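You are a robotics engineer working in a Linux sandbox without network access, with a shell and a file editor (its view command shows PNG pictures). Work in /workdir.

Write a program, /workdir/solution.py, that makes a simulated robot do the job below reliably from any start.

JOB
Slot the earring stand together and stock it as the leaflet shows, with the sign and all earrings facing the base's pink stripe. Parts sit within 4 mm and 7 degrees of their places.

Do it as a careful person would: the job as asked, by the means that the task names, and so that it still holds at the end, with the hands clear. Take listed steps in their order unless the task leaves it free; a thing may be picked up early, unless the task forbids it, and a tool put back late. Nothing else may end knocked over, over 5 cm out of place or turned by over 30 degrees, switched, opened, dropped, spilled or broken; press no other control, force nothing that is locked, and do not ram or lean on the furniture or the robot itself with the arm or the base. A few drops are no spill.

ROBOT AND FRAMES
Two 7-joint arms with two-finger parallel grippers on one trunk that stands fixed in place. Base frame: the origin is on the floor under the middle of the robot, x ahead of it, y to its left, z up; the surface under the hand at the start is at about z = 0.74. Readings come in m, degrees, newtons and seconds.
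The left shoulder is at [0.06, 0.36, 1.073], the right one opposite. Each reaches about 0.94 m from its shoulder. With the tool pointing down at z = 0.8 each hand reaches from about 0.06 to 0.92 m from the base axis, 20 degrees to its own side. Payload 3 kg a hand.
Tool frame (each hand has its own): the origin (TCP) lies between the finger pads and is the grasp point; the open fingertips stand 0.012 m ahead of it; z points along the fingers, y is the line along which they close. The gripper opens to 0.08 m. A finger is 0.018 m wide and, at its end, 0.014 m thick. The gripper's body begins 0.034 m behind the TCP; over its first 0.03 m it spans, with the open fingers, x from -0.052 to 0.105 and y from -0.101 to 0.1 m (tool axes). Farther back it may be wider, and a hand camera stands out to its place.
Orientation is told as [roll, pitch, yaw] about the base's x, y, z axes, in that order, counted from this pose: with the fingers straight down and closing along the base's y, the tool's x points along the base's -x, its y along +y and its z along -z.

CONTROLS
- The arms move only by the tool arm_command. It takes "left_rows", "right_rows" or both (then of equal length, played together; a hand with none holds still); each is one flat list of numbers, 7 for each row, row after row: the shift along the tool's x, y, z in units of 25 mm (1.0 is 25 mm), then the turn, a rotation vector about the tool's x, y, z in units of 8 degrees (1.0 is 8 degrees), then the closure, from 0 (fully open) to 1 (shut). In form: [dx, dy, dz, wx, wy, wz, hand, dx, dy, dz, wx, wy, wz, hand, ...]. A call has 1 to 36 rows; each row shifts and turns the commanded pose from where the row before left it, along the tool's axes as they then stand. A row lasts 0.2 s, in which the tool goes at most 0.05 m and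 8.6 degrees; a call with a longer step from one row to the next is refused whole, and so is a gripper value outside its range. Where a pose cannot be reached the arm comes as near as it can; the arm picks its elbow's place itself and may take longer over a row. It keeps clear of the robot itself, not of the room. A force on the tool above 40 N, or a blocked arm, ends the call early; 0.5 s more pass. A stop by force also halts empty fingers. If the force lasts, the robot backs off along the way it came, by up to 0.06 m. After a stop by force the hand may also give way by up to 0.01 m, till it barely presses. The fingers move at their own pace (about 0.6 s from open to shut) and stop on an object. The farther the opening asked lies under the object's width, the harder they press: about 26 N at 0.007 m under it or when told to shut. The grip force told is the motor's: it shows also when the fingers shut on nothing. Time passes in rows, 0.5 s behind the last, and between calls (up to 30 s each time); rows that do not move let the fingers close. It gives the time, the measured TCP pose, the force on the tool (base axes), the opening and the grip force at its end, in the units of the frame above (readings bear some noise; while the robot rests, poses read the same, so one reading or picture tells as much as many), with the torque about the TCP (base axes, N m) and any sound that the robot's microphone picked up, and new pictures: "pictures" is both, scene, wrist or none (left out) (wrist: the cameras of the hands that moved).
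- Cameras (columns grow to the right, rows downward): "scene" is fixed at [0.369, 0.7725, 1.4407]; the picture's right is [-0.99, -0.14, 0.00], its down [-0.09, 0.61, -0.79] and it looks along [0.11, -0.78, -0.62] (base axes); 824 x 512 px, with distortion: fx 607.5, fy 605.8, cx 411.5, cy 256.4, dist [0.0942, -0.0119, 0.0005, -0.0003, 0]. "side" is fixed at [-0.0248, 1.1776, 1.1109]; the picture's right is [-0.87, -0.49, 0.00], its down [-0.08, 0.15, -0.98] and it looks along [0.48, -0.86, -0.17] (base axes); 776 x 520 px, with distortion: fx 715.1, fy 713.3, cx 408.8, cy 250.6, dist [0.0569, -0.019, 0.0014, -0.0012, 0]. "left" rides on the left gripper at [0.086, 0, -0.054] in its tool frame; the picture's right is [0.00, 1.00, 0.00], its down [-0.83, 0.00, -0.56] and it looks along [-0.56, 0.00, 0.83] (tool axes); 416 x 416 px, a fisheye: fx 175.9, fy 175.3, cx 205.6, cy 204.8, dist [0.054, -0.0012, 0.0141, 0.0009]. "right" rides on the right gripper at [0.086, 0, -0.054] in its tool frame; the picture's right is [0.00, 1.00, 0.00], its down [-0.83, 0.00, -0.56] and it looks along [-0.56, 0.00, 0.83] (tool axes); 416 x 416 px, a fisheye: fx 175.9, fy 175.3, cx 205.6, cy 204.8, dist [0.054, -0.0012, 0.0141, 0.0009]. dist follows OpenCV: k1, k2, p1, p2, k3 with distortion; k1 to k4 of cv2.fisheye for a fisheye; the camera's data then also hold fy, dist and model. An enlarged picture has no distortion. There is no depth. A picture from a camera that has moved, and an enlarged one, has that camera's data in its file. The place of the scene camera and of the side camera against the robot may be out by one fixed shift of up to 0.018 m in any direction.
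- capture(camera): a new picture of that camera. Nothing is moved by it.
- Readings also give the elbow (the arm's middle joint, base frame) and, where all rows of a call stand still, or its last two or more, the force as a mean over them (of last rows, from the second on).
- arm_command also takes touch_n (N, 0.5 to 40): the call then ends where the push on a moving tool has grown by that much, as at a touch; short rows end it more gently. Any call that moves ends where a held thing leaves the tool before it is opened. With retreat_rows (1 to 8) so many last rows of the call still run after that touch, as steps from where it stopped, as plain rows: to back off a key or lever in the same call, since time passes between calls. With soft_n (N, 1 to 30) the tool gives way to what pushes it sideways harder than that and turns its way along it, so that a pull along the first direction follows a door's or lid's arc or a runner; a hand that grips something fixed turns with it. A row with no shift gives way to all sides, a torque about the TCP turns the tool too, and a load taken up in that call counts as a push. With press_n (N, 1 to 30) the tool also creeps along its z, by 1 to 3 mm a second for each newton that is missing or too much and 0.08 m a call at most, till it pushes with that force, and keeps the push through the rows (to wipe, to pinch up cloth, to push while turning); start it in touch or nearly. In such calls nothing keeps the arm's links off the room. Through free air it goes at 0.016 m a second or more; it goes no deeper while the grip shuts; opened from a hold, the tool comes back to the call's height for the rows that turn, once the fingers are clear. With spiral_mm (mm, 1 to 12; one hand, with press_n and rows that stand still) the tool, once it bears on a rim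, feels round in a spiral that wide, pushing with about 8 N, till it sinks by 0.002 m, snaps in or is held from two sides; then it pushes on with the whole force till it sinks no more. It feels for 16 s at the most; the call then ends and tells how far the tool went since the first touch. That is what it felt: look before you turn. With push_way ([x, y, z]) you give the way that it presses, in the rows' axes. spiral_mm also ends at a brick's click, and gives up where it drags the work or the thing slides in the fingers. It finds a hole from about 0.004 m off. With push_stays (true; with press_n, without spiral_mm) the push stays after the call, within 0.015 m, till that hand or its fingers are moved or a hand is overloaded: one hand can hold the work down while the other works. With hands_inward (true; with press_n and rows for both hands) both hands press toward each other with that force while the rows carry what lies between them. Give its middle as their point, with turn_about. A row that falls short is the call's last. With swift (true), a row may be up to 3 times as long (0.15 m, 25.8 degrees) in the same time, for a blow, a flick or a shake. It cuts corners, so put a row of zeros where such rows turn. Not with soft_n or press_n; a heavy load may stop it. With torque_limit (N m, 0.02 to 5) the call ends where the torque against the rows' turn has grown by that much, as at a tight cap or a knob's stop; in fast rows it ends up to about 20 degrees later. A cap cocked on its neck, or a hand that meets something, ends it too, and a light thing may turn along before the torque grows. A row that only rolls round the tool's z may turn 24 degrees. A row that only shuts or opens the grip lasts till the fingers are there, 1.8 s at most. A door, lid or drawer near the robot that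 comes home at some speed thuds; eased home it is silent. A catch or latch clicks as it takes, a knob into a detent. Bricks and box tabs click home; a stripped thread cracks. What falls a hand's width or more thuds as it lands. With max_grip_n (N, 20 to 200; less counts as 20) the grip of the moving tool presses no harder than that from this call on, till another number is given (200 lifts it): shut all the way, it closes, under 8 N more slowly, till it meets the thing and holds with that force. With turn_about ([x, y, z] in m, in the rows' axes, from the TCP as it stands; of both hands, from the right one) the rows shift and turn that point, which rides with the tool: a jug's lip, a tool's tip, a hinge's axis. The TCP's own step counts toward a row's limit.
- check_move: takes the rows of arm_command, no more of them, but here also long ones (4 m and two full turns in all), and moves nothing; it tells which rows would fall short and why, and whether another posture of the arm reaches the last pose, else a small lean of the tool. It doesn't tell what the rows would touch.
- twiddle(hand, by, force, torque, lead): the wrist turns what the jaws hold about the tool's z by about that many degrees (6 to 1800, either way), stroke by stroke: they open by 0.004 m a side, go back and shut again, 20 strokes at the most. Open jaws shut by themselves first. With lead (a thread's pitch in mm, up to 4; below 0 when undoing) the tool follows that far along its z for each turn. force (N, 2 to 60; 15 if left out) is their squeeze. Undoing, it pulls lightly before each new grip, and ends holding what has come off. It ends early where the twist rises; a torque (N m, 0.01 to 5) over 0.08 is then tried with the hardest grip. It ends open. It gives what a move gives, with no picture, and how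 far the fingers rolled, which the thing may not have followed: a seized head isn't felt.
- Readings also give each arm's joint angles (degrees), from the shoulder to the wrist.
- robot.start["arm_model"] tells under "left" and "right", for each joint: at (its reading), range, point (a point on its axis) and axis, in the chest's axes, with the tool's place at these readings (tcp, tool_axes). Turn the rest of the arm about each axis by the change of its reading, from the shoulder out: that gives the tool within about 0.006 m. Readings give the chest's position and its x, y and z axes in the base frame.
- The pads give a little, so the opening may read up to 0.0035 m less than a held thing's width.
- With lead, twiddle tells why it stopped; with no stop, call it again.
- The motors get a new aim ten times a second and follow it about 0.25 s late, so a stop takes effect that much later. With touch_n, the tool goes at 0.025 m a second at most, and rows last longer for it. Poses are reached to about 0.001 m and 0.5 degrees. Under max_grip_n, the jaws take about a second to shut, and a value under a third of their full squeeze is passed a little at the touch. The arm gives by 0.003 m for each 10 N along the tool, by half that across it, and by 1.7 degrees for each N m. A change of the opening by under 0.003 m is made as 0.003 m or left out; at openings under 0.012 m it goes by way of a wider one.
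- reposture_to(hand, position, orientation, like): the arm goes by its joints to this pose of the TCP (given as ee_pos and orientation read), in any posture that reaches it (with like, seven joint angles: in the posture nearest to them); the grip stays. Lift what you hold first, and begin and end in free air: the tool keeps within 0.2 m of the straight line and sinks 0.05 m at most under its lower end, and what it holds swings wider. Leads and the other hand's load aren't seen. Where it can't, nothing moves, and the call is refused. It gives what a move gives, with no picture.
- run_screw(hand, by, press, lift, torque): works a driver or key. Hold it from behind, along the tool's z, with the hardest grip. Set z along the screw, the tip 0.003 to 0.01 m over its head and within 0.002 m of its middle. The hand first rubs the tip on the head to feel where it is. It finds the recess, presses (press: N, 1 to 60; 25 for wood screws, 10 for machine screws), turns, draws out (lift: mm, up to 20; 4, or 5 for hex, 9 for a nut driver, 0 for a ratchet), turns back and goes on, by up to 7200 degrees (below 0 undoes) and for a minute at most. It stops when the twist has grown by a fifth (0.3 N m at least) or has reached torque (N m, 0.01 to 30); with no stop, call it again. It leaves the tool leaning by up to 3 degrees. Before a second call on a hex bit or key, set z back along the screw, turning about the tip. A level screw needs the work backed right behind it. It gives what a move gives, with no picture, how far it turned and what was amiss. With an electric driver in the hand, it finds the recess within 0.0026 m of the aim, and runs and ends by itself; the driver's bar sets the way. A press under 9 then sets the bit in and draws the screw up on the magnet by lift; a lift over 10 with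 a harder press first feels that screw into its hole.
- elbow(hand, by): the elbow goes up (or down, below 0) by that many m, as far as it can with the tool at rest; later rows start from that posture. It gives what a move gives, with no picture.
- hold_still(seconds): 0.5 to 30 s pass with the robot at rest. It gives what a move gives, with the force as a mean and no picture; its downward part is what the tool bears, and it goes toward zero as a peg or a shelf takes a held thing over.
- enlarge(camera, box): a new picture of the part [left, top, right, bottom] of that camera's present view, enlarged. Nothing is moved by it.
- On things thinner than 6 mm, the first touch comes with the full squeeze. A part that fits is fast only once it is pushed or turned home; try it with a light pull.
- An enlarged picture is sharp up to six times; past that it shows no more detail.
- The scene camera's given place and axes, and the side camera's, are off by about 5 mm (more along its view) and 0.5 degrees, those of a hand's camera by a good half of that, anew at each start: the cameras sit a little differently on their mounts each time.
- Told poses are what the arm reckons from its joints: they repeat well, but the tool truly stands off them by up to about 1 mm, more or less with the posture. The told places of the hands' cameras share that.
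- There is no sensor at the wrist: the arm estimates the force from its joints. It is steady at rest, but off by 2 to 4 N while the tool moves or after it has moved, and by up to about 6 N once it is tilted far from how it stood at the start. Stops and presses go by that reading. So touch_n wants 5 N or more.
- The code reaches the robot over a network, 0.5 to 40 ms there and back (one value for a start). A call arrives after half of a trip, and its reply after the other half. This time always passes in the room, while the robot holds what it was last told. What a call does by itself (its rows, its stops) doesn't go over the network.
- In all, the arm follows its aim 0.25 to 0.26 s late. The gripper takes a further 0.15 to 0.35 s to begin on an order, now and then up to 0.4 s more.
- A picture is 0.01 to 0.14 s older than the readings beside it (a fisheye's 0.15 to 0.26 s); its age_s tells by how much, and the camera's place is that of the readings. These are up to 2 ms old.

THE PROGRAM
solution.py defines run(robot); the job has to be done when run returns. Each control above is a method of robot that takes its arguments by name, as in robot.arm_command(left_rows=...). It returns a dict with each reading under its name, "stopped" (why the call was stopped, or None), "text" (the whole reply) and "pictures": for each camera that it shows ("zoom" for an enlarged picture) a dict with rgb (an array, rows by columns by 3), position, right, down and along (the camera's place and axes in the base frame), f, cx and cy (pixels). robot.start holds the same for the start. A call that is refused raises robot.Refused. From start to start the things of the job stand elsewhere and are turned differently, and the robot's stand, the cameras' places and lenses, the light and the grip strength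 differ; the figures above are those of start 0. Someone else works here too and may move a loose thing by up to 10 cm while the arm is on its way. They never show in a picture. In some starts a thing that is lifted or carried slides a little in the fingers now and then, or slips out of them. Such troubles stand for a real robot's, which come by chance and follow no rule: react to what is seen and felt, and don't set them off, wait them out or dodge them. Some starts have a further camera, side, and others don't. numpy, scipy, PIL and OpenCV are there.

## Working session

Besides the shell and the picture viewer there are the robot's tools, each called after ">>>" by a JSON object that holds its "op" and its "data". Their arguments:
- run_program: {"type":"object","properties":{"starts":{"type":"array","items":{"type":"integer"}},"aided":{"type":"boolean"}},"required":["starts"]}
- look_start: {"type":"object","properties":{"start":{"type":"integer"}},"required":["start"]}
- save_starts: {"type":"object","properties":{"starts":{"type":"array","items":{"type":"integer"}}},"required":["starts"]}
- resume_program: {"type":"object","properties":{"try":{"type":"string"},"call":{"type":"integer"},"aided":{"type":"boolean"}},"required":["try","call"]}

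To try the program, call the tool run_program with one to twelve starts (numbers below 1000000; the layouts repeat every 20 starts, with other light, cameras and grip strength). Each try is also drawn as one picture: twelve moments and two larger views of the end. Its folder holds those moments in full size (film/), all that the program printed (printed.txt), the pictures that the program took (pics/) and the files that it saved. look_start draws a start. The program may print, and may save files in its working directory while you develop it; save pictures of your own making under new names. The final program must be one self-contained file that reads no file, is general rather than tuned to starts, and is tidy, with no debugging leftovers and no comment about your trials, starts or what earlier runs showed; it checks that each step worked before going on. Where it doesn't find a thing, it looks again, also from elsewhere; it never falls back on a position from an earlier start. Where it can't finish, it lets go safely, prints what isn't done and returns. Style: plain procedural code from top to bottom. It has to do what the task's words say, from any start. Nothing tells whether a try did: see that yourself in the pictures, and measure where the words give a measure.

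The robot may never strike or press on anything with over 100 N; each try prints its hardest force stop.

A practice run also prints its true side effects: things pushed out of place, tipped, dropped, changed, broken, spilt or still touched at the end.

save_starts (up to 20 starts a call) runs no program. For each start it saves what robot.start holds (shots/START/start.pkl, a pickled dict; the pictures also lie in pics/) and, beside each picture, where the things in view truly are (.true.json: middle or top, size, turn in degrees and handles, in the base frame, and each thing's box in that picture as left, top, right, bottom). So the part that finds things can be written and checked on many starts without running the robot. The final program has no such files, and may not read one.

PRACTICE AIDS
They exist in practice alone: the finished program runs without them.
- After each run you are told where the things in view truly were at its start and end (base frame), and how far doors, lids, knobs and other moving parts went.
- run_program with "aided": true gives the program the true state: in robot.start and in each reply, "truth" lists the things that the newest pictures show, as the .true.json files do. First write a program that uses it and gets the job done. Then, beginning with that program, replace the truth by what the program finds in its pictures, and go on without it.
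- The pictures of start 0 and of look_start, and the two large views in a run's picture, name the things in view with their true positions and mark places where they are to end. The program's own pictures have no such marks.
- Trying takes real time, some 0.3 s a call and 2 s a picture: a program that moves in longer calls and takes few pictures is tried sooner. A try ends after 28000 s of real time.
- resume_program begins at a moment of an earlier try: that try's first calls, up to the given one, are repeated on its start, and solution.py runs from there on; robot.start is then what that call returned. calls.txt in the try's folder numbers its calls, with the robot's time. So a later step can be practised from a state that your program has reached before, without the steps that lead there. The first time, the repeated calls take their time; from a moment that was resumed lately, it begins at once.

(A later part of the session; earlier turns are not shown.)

View /workdir/my/a.png

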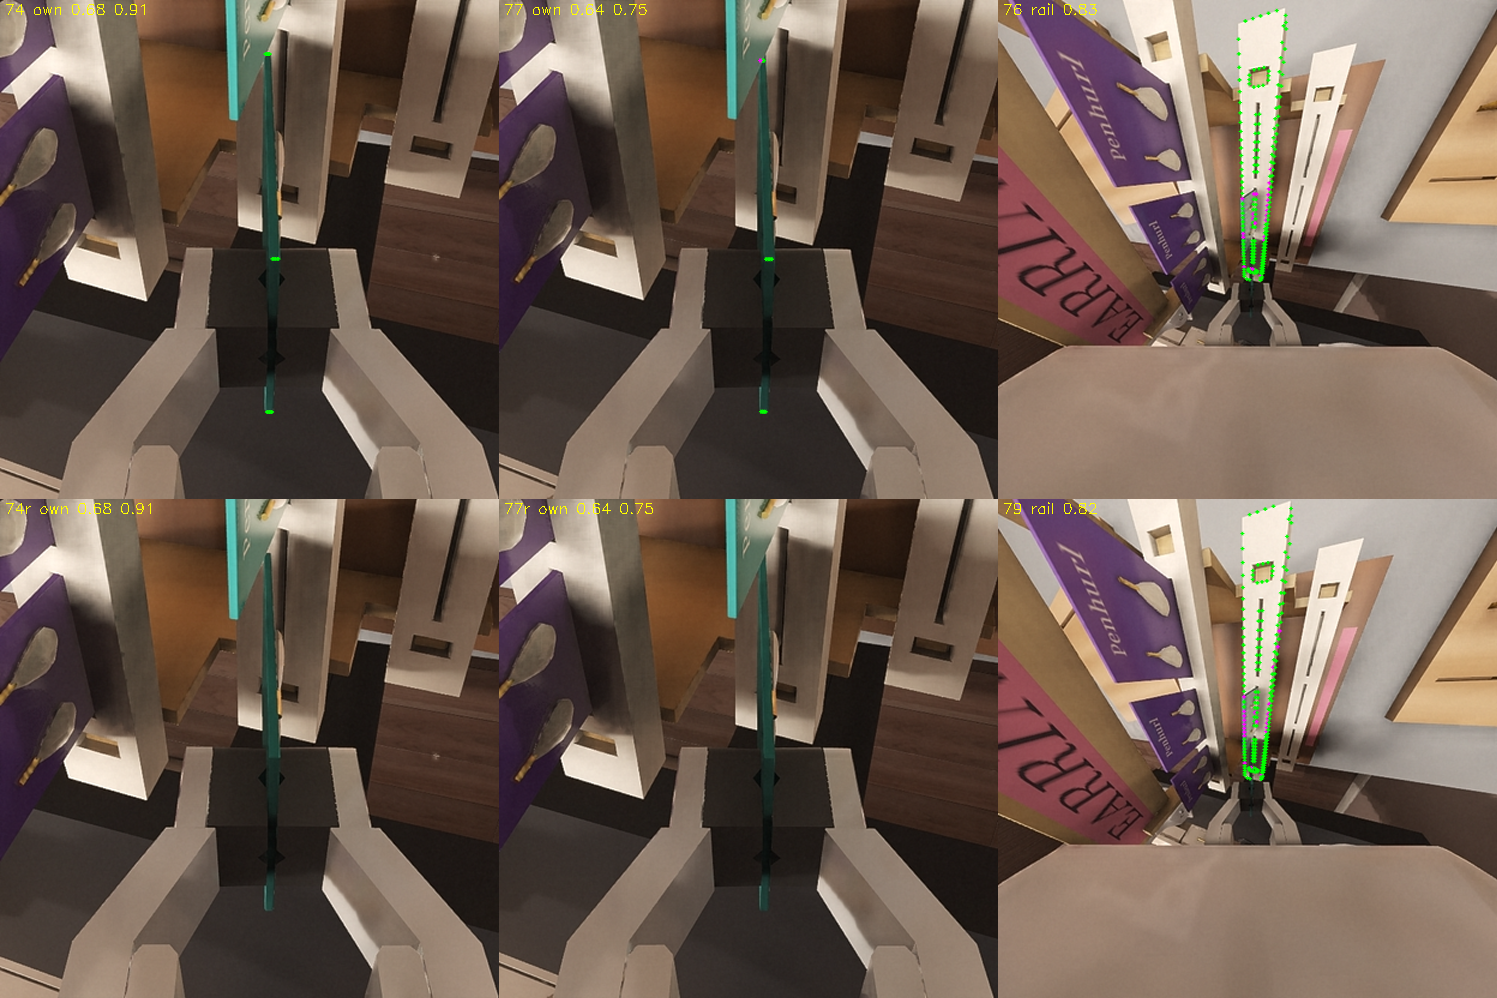

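```bash
cd /workdir && wc -l src/*.py && cat src/a_base.py src/c_move.py
```

```text
  258 src/a_base.py
  148 src/b_fit.py
  140 src/b_search.py
  247 src/c_move.py
  271 src/d_find.py
  491 src/e_work.py
 1555 total
"""Slot the earring stand together and stock it in the order of its leaflet.

Lengths are in mm and angles in degrees; a pose is a 4 x 4 matrix in the robot's base frame.
The stand's frame lies in the middle of the base's top, with y pointing away from the pink stripe.
"""
from itertools import product

import cv2
import numpy as np
from scipy.ndimage import gaussian_filter1d
from scipy.optimize import least_squares
from scipy.spatial.transform import Rotation

inv = np.linalg.inv
norm = np.linalg.norm
state = {}


class Trouble(Exception):
    """A step did not work out."""


# ---------------------------------------------------------------- poses

def frame(x=0.0, y=0.0, z=0.0, rx=0.0, ry=0.0, rz=0.0):
    """The pose with this shift and rotation vector."""
    pose = np.eye(4)
    pose[:3, :3] = Rotation.from_rotvec([rx, ry, rz], degrees=True).as_matrix()
    pose[:3, 3] = x, y, z
    return pose


def six(pose):
    """The shift and rotation vector of a pose."""
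    return np.r_[pose[:3, 3], Rotation.from_matrix(pose[:3, :3]).as_rotvec(degrees=True)]


def apply(pose, points):
    return np.asarray(points, float) @ pose[:3, :3].T + pose[:3, 3]


def wrap(angle):
    return (angle + 180) % 360 - 180


def unit(vector):
    return vector / norm(vector)


def angle_about(axis, first, second):
    return np.degrees(np.arctan2(np.cross(first, second) @ axis, first @ second))


def yaw_of(pose):
    """The turn of a pose about the vertical, read from its y axis."""
    return np.degrees(np.arctan2(-pose[0, 1], pose[1, 1]))


def lean_of(pose):
    return np.degrees(np.arccos(np.clip(pose[2, 2], -1, 1)))


def raised(pose, height):
    return frame(z=height) @ pose


def differ(first, last):
    """By how far and by what angle two poses differ."""
    return norm(six(inv(first) @ last).reshape(2, 3), axis=1)


def blend(first, last, share):
    return first @ frame(*six(inv(first) @ last) * share)


DOWN = frame(ry=180)


# ---------------------------------------------------------------- shapes of the parts and of the hand

def ring(points):
    return [(points[i - 1], points[i]) for i in range(len(points))]


def oblong(x0, x1, y0, y1, z):
    return ring([(x0, y0, z), (x1, y0, z), (x1, y1, z), (x0, y1, z)])


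def block_edges(x0, x1, y0, y1, z0, z1):
    uprights = [((x, y, z0), (x, y, z1)) for x in (x0, x1) for y in (y0, y1)]
    return oblong(x0, x1, y0, y1, z1) + oblong(x0, x1, y0, y1, z0) + uprights


def plate_edges(outline, thickness, axis):
    """The edges of a plate that is cut to an outline and is thin along the given axis."""
    faces = [[np.insert(np.array(p, float), axis, way * thickness / 2) for p in outline] for way in (-1, 1)]
    return ring(faces[0]) + ring(faces[1]) + list(zip(*faces))


def filled(blocks, step=10):
    """Points that fill the blocks, each of which is (x0, x1, y0, y1, z0, z1)."""
    grids = [np.meshgrid(*[np.linspace(low, high, int((high - low) / step) + 2) for low, high in block])
             for block in np.reshape(blocks, (-1, 3, 2))]
    return np.concatenate([np.stack(grid, -1).reshape(-1, 3) for grid in grids])


def shape(edges, blocks, step):
    """Points along the edges with their directions, the blocks that make up the shape, and points all through it."""
    points, ways = [], []
    for a, b in np.array(edges, float):
        length = norm(b - a)
        count = max(3, int(length / step))
        points += [a + (b - a) * (k + 1) / (count + 1) for k in range(count)]
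        ways += [(b - a) / length] * count
    return {'points': np.array(points), 'ways': np.array(ways), 'solids': [(np.eye(4), np.array(blocks, float))],
            'body': np.r_[points, filled(blocks)], 'middle': np.mean(points, axis=0)}


def joined(parts):
    """One shape made of several (pose, shape)."""
    return {'points': np.concatenate([apply(pose, part['points']) for pose, part in parts]),
            'ways': np.concatenate([part['ways'] @ pose[:3, :3].T for pose, part in parts]),
            'solids': [solid for pose, part in parts for solid in solids_of(part, pose)],
            'body': np.concatenate([apply(pose, part['body']) for pose, part in parts])}


def solids_of(model, pose):
    return [(pose @ place, blocks) for place, blocks in model['solids']]


TABLE = 740.0
SIDE_X = 85.0
TIERS = ((-46.0, 20.0), (-2.0, 55.0), (40.0, 90.0))
COLUMNS = (0.0, -52.0, 52.0)
POST_Y, POST_TOP = 72.0, 175.0

BASE = shape(
    oblong(-110, 110, -90, 90, 0) + oblong(-110, 110, -90, 90, -20) + oblong(-70, 70, -84, -72, 0.1)
    + oblong(-88.15, -81.85, -40.3, 40.3, -0.2) + oblong(81.85, 88.15, -40.3, 40.3, -0.2),
    [(-110, 110, -90, 90, -20, -0.3)], 6)

SIDE_OUTLINE = [(-66, 0), (-66, 20), (-52, 20), (-52, 32), (-40, 32), (-40, 20), (-22, 20), (-22, 55), (-8, 55),
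                (-8, 67), (4, 67), (4, 55), (22, 55), (22, 90), (34, 90), (34, 102), (46, 102), (46, 90), (60, 90),
                (60, 175), (84, 175), (84, 0), (40, 0), (40, -12), (-40, -12), (-40, 0)]
SIDE = shape(
    plate_edges(SIDE_OUTLINE, 6, 0),
    [(-3, 3, -40, 40, -12, 1), (-3, 3, -66, 84, 0, 20), (-3, 3, -22, 84, 0, 55), (-3, 3, 22, 84, 0, 90),
     (-3, 3, 60, 84, 0, 175)] + [(-3, 3, y - 6, y + 6, z - 1, z + 12) for y, z in TIERS], 5)

RAIL = shape(
    block_edges(-105, 105, -13, 13, -15, 0)
    + [edge for x in (-SIDE_X, SIDE_X) for z in (-0.4, -14.6) for edge in oblong(x - 3.4, x + 3.4, -6.3, 6.3, z)]
    + [((x - 22, y, -0.4), (x + 22, y, -0.4)) for x in COLUMNS for y in (-1.25, 1.25)],
    [(-105, 105, -13, 13, -14.5, -0.5)], 5)

SIGN_OUTLINE = [(100, 44), (100, 0), (88.5, 0), (88.5, 15), (81.5, 15), (81.5, 0),
                (-81.5, 0), (-81.5, 15), (-88.5, 15), (-88.5, 0), (-100, 0), (-100, 44)]
SIGN = shape(
    [((a, y, b), (c, y, d)) for (a, b), (c, d) in ring(SIGN_OUTLINE)[1:] + [((-92, 52), (92, 52))] for y in (-2, 2)],
    [(-100, 100, -2, 2, 0, 44), (-92, 92, -2, 2, 0, 52)], 5)

CARD = shape(block_edges(-22, 22, -0.75, 0.75, 0, 58), [(-22, 22, -0.75, 0.75, 0, 58)], 3)

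CARD_NESTS = [frame(x, y, -10) for y in (-50, 0, 50) for x in (-55, 0, 55)]
SIDE_NESTS = [frame(107), frame(157)]
CARD_TRAY = shape(oblong(-92, 179, -98, 91, 0), [(-92, 179, -98, 91, -18, -0.3)], 6)
KIT = joined([(np.eye(4), CARD_TRAY)] + [(nest, CARD) for nest in CARD_NESTS] + [(nest, SIDE) for nest in SIDE_NESTS])
SIGN_TRAY = shape(oblong(-120, 120, -194, 26, 10), [(-120, 120, -194, 26, -4, 9.7)], 6)
SIGN_KIT = joined([(np.eye(4), SIGN_TRAY), (np.eye(4), SIGN)])

LEAFLET = joined([(frame(rx=-30), shape(
    ring([(-210, 0, 4), (210, 0, 4), (210, 0, 306), (-210, 0, 306)])
    + [((-205, 1, z), (205, 1, z)) for z in range(20, 300, 15)], [(-210, 210, 0.5, 2, 4, 306)], 12))])

HAND_BODY = [(-26, 26, -88, 88, -110, -34), (-26, 26, -102, 102, -110, -44), (-57, -26, -17, 17, -88, -41),
             (-48, 48, -48, 48, -220, -100)]
HAND_CAMERA = [(74, 112, -14, 14, -87, -45), (26, 80, -7, 7, -101, -66)]


def finger_blocks(gap, tip=12):
    half = gap / 2
    return [(-9.5, 9.5, half, half + 14.5, -10, tip), (-9.5, 9.5, -half - 14.5, -half, -10, tip),
            (-11, 11, half + 4, half + 26, -34, -9), (-11, 11, -half - 26, -half - 4, -34, -9)]


def hand_blocks(gap):
    return HAND_BODY + HAND_CAMERA + finger_blocks(gap)


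def approach_blocks(gap):
    """The space that the hand needs to come up to a grasp, less the very fingertips, which may touch what lies beneath."""
    return np.add(HAND_BODY + HAND_CAMERA + finger_blocks(gap, tip=8), (0, 0, 0, 0, -35, 0))


def distances(pose, blocks, points):
    """The distances, up to 40 mm, from the blocks at this pose to those of the points that are near."""
    blocks = np.asarray(blocks, float)
    low, high = blocks[:, 0::2], blocks[:, 1::2]
    local = apply(inv(pose), points)
    local = local[((local > low.min(0) - 40) & (local < high.max(0) + 40)).all(1), None]
    return np.r_[norm(np.maximum(np.maximum(low - local, local - high), 0), axis=2).min(1), 40]


def clearance(pose, blocks, points):
    """The least distance from the blocks at this pose to the points and to the table."""
    low, high = np.asarray(blocks)[:, 0::2], np.asarray(blocks)[:, 1::2]
    heights = apply(pose, (low + high) / 2)[:, 2] - (high - low) / 2 @ abs(pose[2, :3])
    return min(distances(pose, blocks, points).min(), heights.min() - TABLE)


# ---------------------------------------------------------------- what is known of the things

def make(kind, model, on=None, place=None):
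    """A thing on the table, which may sit at a place on another thing."""
    pose = on['pose'] @ place if on else None
    return {'kind': kind, 'shape': model, 'pose': pose, 'home': pose, 'on': on, 'place': place, 'colour': None,
            'lost': False, 'fallen': False}


def known(*but):
    return [thing for thing in state['things'] if not thing['lost'] and all(thing is not other for other in but)]


def stand():
    return state['things'][0]


def parts_on(holder):
    return [thing for thing in known() if thing['on'] is holder]


def unused(kind):
    return [thing for thing in known() if thing['kind'] == kind and thing['on'] is not stand()]


def whole(holder):
    """The shape of a thing with all that sits on it."""
    return joined([(np.eye(4), holder['shape'])] + [(part['place'], part['shape']) for part in parts_on(holder)])


def relocate(holder, pose):
    holder['pose'] = pose
    for part in parts_on(holder):
        part['pose'] = pose @ part['place']


def outline(thing, pose=None):
    return apply(thing['pose'] if pose is None else pose, thing['shape']['points'])


def obstacles(*but):
    """Points all through the known things."""
    return np.concatenate([apply(thing['pose'], thing['shape']['body']) for thing in known(*but)] + [np.zeros((0, 3))])


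def solids_around(*but):
    return [solid for thing in known(*but) for solid in solids_of(thing['shape'], thing['pose'])]

# ---------------------------------------------------------------- moving the hands

OUTWARD = {'left': 1, 'right': -1}
OTHER = {'left': 'right', 'right': 'left'}


def call(control, **arguments):
    try:
        reply = getattr(state['robot'], control)(**arguments)
    except state['robot'].Refused as refusal:
        raise Trouble('the robot refused a call (%s)' % refusal)
    state['readings'].update(reply)
    return reply


def tool(hand):
    """The measured pose of a hand's tool."""
    readings = state['readings']
    pose = frame(*np.array(readings[hand + '_ee_pos']) * 1000 + state['reading error'][hand])
    pose[:3, :3] = Rotation.from_euler('xyz', readings[hand + '_orientation'], degrees=True).as_matrix()
    return pose @ DOWN


def gap_of(hand):
    return state['readings'][hand + '_finger_gap'] * 1000


def mind_load(hand, slipped):
    """Keeps track of the part that a hand holds, and notices when it is gone."""
    thing = state['held'][hand]
    if thing:
        thing['pose'] = tool(hand) @ thing['hold']
        if slipped or gap_of(hand) < 0.6 * thing['grasp']['width'] - 0.5:
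            state['held'][hand] = None
            thing.update(lost=True, fallen=True)
            raise Trouble('the %s slipped out of the fingers' % thing['kind'])


def drive(hand, poses, step=45, **manner):
    """Moves the tool through the poses, so many mm a row at most. With touch_n it may end at a touch, and tells if it did."""
    rows, aim = [], state['aim'][hand]
    for pose in poses:
        start = aim
        count = int(np.ceil(max(*differ(start, pose) / (step, min(8, step)), 1)))
        for k in range(count):
            ahead = blend(start, pose, (k + 1) / count)
            rows += [*six(inv(aim) @ ahead) / [25, 25, 25, 8, 8, 8], 1 - state['opening'][hand] / 80]
            aim = ahead
    for first in range(0, len(rows), 36 * 7):
        arguments = {hand + '_rows': [float(value) for value in rows[first:first + 36 * 7]]}
        stopped = call('arm_command', **arguments, **manner)['stopped']
        track(hand)
        state['aim'][hand] = tool(hand) if stopped else aim
        if stopped:
            print('STOP', hand, stopped[:90], six(tool(hand) @ DOWN), state['readings']['time'], gap_of(hand))
        mind_load(hand, 'left the tool' in (stopped or ''))
        mind_load(OTHER[hand], False)
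        if stopped and 'touch_n' not in manner:
            raise Trouble('the arm was stopped')
        if stopped:
            return True
    return False


def keep_elbow_up(hand):
    """Swings the elbow back up once it has drifted outward or inward, where it might meet a wall."""
    elbow = np.array(state['readings'][hand + '_elbow']) * 1000 - shoulder(hand)
    wrist = apply(tool(hand), (0, 0, -150)) - shoulder(hand)
    if abs(elbow[0] * wrist[1] - elbow[1] * wrist[0]) / norm(wrist[:2]) > 40:
        try:
            call('elbow', hand=hand, by=0.2)
        except Trouble:
            return
        state['aim'][hand] = tool(hand)


def grip(hand, opening):
    state['opening'][hand] = opening
    drive(hand, [state['aim'][hand]])


def settle_on(hand, goal, tolerance, point=(0, 0, 0)):
    """Brings a point of the tool to its goal as exactly as the joints allow: a load from above, empty fingers from behind."""
    way = np.array([0, 0, 1]) if state['held'][hand] else -goal[:3, 2]
    for attempt in range(8):
        miss = six(inv(goal) @ tool(hand))
        off = apply(tool(hand), point) - apply(goal, point)
        if attempt > 3:
            print('   settle', attempt, miss, off, state['readings'][hand + '_joint angles'], state['readings'][hand + '_contact_force'])
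        if max(norm(off[:2]), abs(off[2]) / 2, norm(miss[3:])) < tolerance + 0.04 * attempt:
            return
        aim = state['aim'][hand] @ frame(*-miss * (0.8 if norm(miss) < 3 else 1))
        if max(differ(aim, goal)) > 5:
            state['aim'][hand] = tool(hand)
            return
        drive(hand, [frame(*way * back) @ aim for back in (6, 4, 2, 0)], step=12)


def shoulder(hand):
    joint = state['readings']['arm_model'][hand]['point'][1]
    return (np.array(state['readings']['chest position']) + joint) * 1000


def posture(hand, pose):
    """With the elbow up: the distance from shoulder to wrist, and the roll, bend and turn of the wrist's three joints."""
    along, out = pose[:3, 2], apply(pose, (0, 0, -207)) - shoulder(hand)
    forearm = out
    for _ in range(4):
        hinge = unit(np.cross(forearm, along))
        wrist = out - 88 * np.cross(along, hinge)
        length, elbow = norm(wrist), unit(np.cross((0, 0, 1), wrist))
        drop = np.arccos(np.clip((length ** 2 + 393 ** 2 - 327 ** 2) / (2 * length * 393), -1, 1)) + np.radians(12)
        forearm = (np.cos(drop) * wrist + np.sin(drop) * np.cross(elbow, wrist)) / length
    turn = wrap(45 * OUTWARD[hand] - angle_about(along, hinge, pose[:3, 1]))
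    return length, angle_about(forearm, elbow, hinge), angle_about(hinge, forearm, along), turn


def strain(hand, pose):
    """Nothing for an easy pose, and 1 or more for one where the arm is all stretched, folded or twisted."""
    length, roll, bend, turn = posture(hand, pose)
    beyond = (length - 661) / 50, (222 - length) / 40, (abs(roll) - 85) / 30, (15 - bend) / 20, (abs(turn) - 115) / 40
    return (np.maximum(beyond, 0) ** 2).sum()


def surroundings(hand):
    """Points all through what a hand and its load may run into."""
    other = OTHER[hand]
    return np.r_[obstacles(state['held'][hand]), apply(tool(other), filled(hand_blocks(gap_of(other)), 15))]


def room(hand, pose, points):
    """How far the hand and its load would be from the points at this pose."""
    held = state['held'][hand]
    load = clearance(*solids_of(held['shape'], raised(pose, -8) @ held['hold'])[0], points) if held else 40
    return min(clearance(pose, hand_blocks(max(gap_of(hand), state['opening'][hand])), points), load)


def backed_off(hand, pose, needed, least=0):
    """The first pose behind this one, along the tool, at which the hand has so much room."""
    points = surroundings(hand)
    for back in range(least, 200, 4):
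        if room(hand, pose @ frame(z=-back), points) >= needed:
            break
    return pose @ frame(z=-back)


def swing_and_twist(pose):
    """The rotation vector by which a tool is swung from pointing down, and its yaw before that."""
    axis = np.cross((0, 0, -1), pose[:3, 2]) + 1e-9
    swing = unit(axis) * lean_of(pose @ DOWN)
    return swing, yaw_of(frame(0, 0, 0, *-swing) @ pose)


def way_across(hand, start, goal):
    """Poses from start to goal that turn the wrist the way round that its range allows."""
    ends = []
    for pose in (start, goal):
        x, y, _ = pose[:3, 3] - shoulder(hand)
        swing, twist = swing_and_twist(pose)
        _, roll, _, turn = posture(hand, pose)
        about = np.degrees(np.arctan2(y, x)) + turn - 45 * OUTWARD[hand] - roll / 2
        ends.append(np.r_[pose[:3, 3], swing, about + wrap(twist - about)])
    change = ends[1] - ends[0]
    count = int(np.ceil(max(norm(change[:3]) / 44, (norm(change[3:6]) + abs(change[6])) / 7.9, 1)))
    return [frame(*values[:6]) @ frame(rz=values[6]) @ DOWN for values in np.linspace(*ends, count + 1)]


def unfolded(hand, way, ends, points):
    """The poses of a way, each moved away from the shoulder, where there is room, till the arm need not fold up."""
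    lengths, poses = [posture(hand, end)[0] for end in ends], []
    for pose in way:
        least = min(250, *(length + differ(end, pose)[0] / 3 - 1 for length, end in zip(lengths, ends)))
        away = frame(*unit((apply(pose, (0, 0, -207)) - shoulder(hand)) * (1, 1, 0)) * 3)
        while posture(hand, pose)[0] < least and room(hand, away @ pose, points) > 15:
            pose = away @ pose
        poses.append(pose)
    return poses


def go(hand, goal, slack=8):
    """Takes the hand and its load up, across at the lowest height that is free, and down to the goal."""
    start, points = state['aim'][hand], surroundings(hand)
    needed = min(18, room(hand, start, points) - 1, room(hand, goal, points) - 1)
    for height in np.arange(min(start[2, 3], goal[2, 3], 1240), 1250, 15):
        first, last = (raised(pose, max(height - pose[2, 3], 0)) for pose in (start, goal))
        across = unfolded(hand, way_across(hand, first, last), (start, goal), points)
        between = [blend(a, b, 0.5) for a, b in zip(across, across[1:])]
        if all(room(hand, pose, points) >= (needed if len(across) < 4 else 18) for pose in across + between):
            break
    rise, fall = (unfolded(hand, way_across(hand, a, b), (start, goal), points) if a[2, 3] != b[2, 3] else []
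                  for a, b in ((start, first), (last, goal)))
    turn = sum(differ(a, b)[1] for a, b in zip(across, across[1:]))
    legs = [list(leg) for leg in np.array_split(np.array(across[1:]), int(max(len(across) / 15, turn / 36)) + 1)]
    legs[0] = rise[1:] + rise[-1:] + legs[0]
    legs[-1] += fall
    for leg in legs:
        drive(hand, leg)
        if len(across) > 3:
            keep_elbow_up(hand)
    state['aim'][hand] = tool(hand)
    if max(differ(tool(hand), goal)) > 5:
        print('SHORT', hand, six(tool(hand) @ DOWN), six(goal @ DOWN), state['readings'][hand + '_joint angles'])
    if max(differ(tool(hand), goal)) > slack:
        raise Trouble('the hand fell short of its goal')


def park(hand):
    """Puts a hand aside, out of the other's way."""
    if not state['held'][hand]:
        state['opening'][hand] = 80
    pose = frame(420, stand()['pose'][1, 3] + 380 * OUTWARD[hand], 1070) @ DOWN
    if max(differ(pose, tool(hand))) > 15:
        go(hand, backed_off(hand, pose, 25), slack=60)


# ---------------------------------------------------------------- looking

def told_place(picture):
    place = frame(*np.array(picture['position']) * 1000)
    place[:3, :3] = Rotation.from_matrix(np.c_[picture['right'], picture['down'], picture['along']]).as_matrix()
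    return place


def view_of(hand, picture):
    """A picture of a hand's camera, with the camera's true place and what of the hands may be in the way."""
    pose = told_place(picture) @ inv(state['mount'][hand])
    state['reading error'][hand] += (pose - tool(hand))[:3, 3] * 0.6
    solids = [(pose, HAND_BODY + finger_blocks(gap_of(hand))), (tool(OTHER[hand]), hand_blocks(gap_of(OTHER[hand])))]
    return {'picture': picture, 'place': told_place(picture) @ state['lens error'][hand], 'solids': solids, 'tool': pose}


def look(hand, points, margin=8):
    """An enlarged view of these points from the hand's camera, taken at rest."""
    if state['rested'] != state['readings']['time']:
        state['rested'] = call('hold_still', seconds=0.5)['time']
    lens = state['lens'][hand]
    spots = pixels(lens, apply(inv(tool(hand) @ state['mount'][hand]), points))
    size = lens['rgb'].shape[0]
    half = np.clip(np.ptp(spots, axis=0).max() / 2 + margin, size / 12, size / 3)
    middle = np.clip((spots.min(0) + spots.max(0)) / 2, half + 20, size - half - 20)
    box = [int(v) for v in np.r_[middle - half, middle + half]]
    return view_of(hand, call('enlarge', camera=hand, box=box)['pictures']['zoom'])


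def watching(point, heading, height, back=0.0, pitch=0.0):
    """A tool pose with the camera at this height over a point, and so far back from it along the heading."""
    return frame(*point, rz=heading) @ frame(-back, 0, height, ry=-pitch) @ DOWN @ frame(-86, 0, 54)
```

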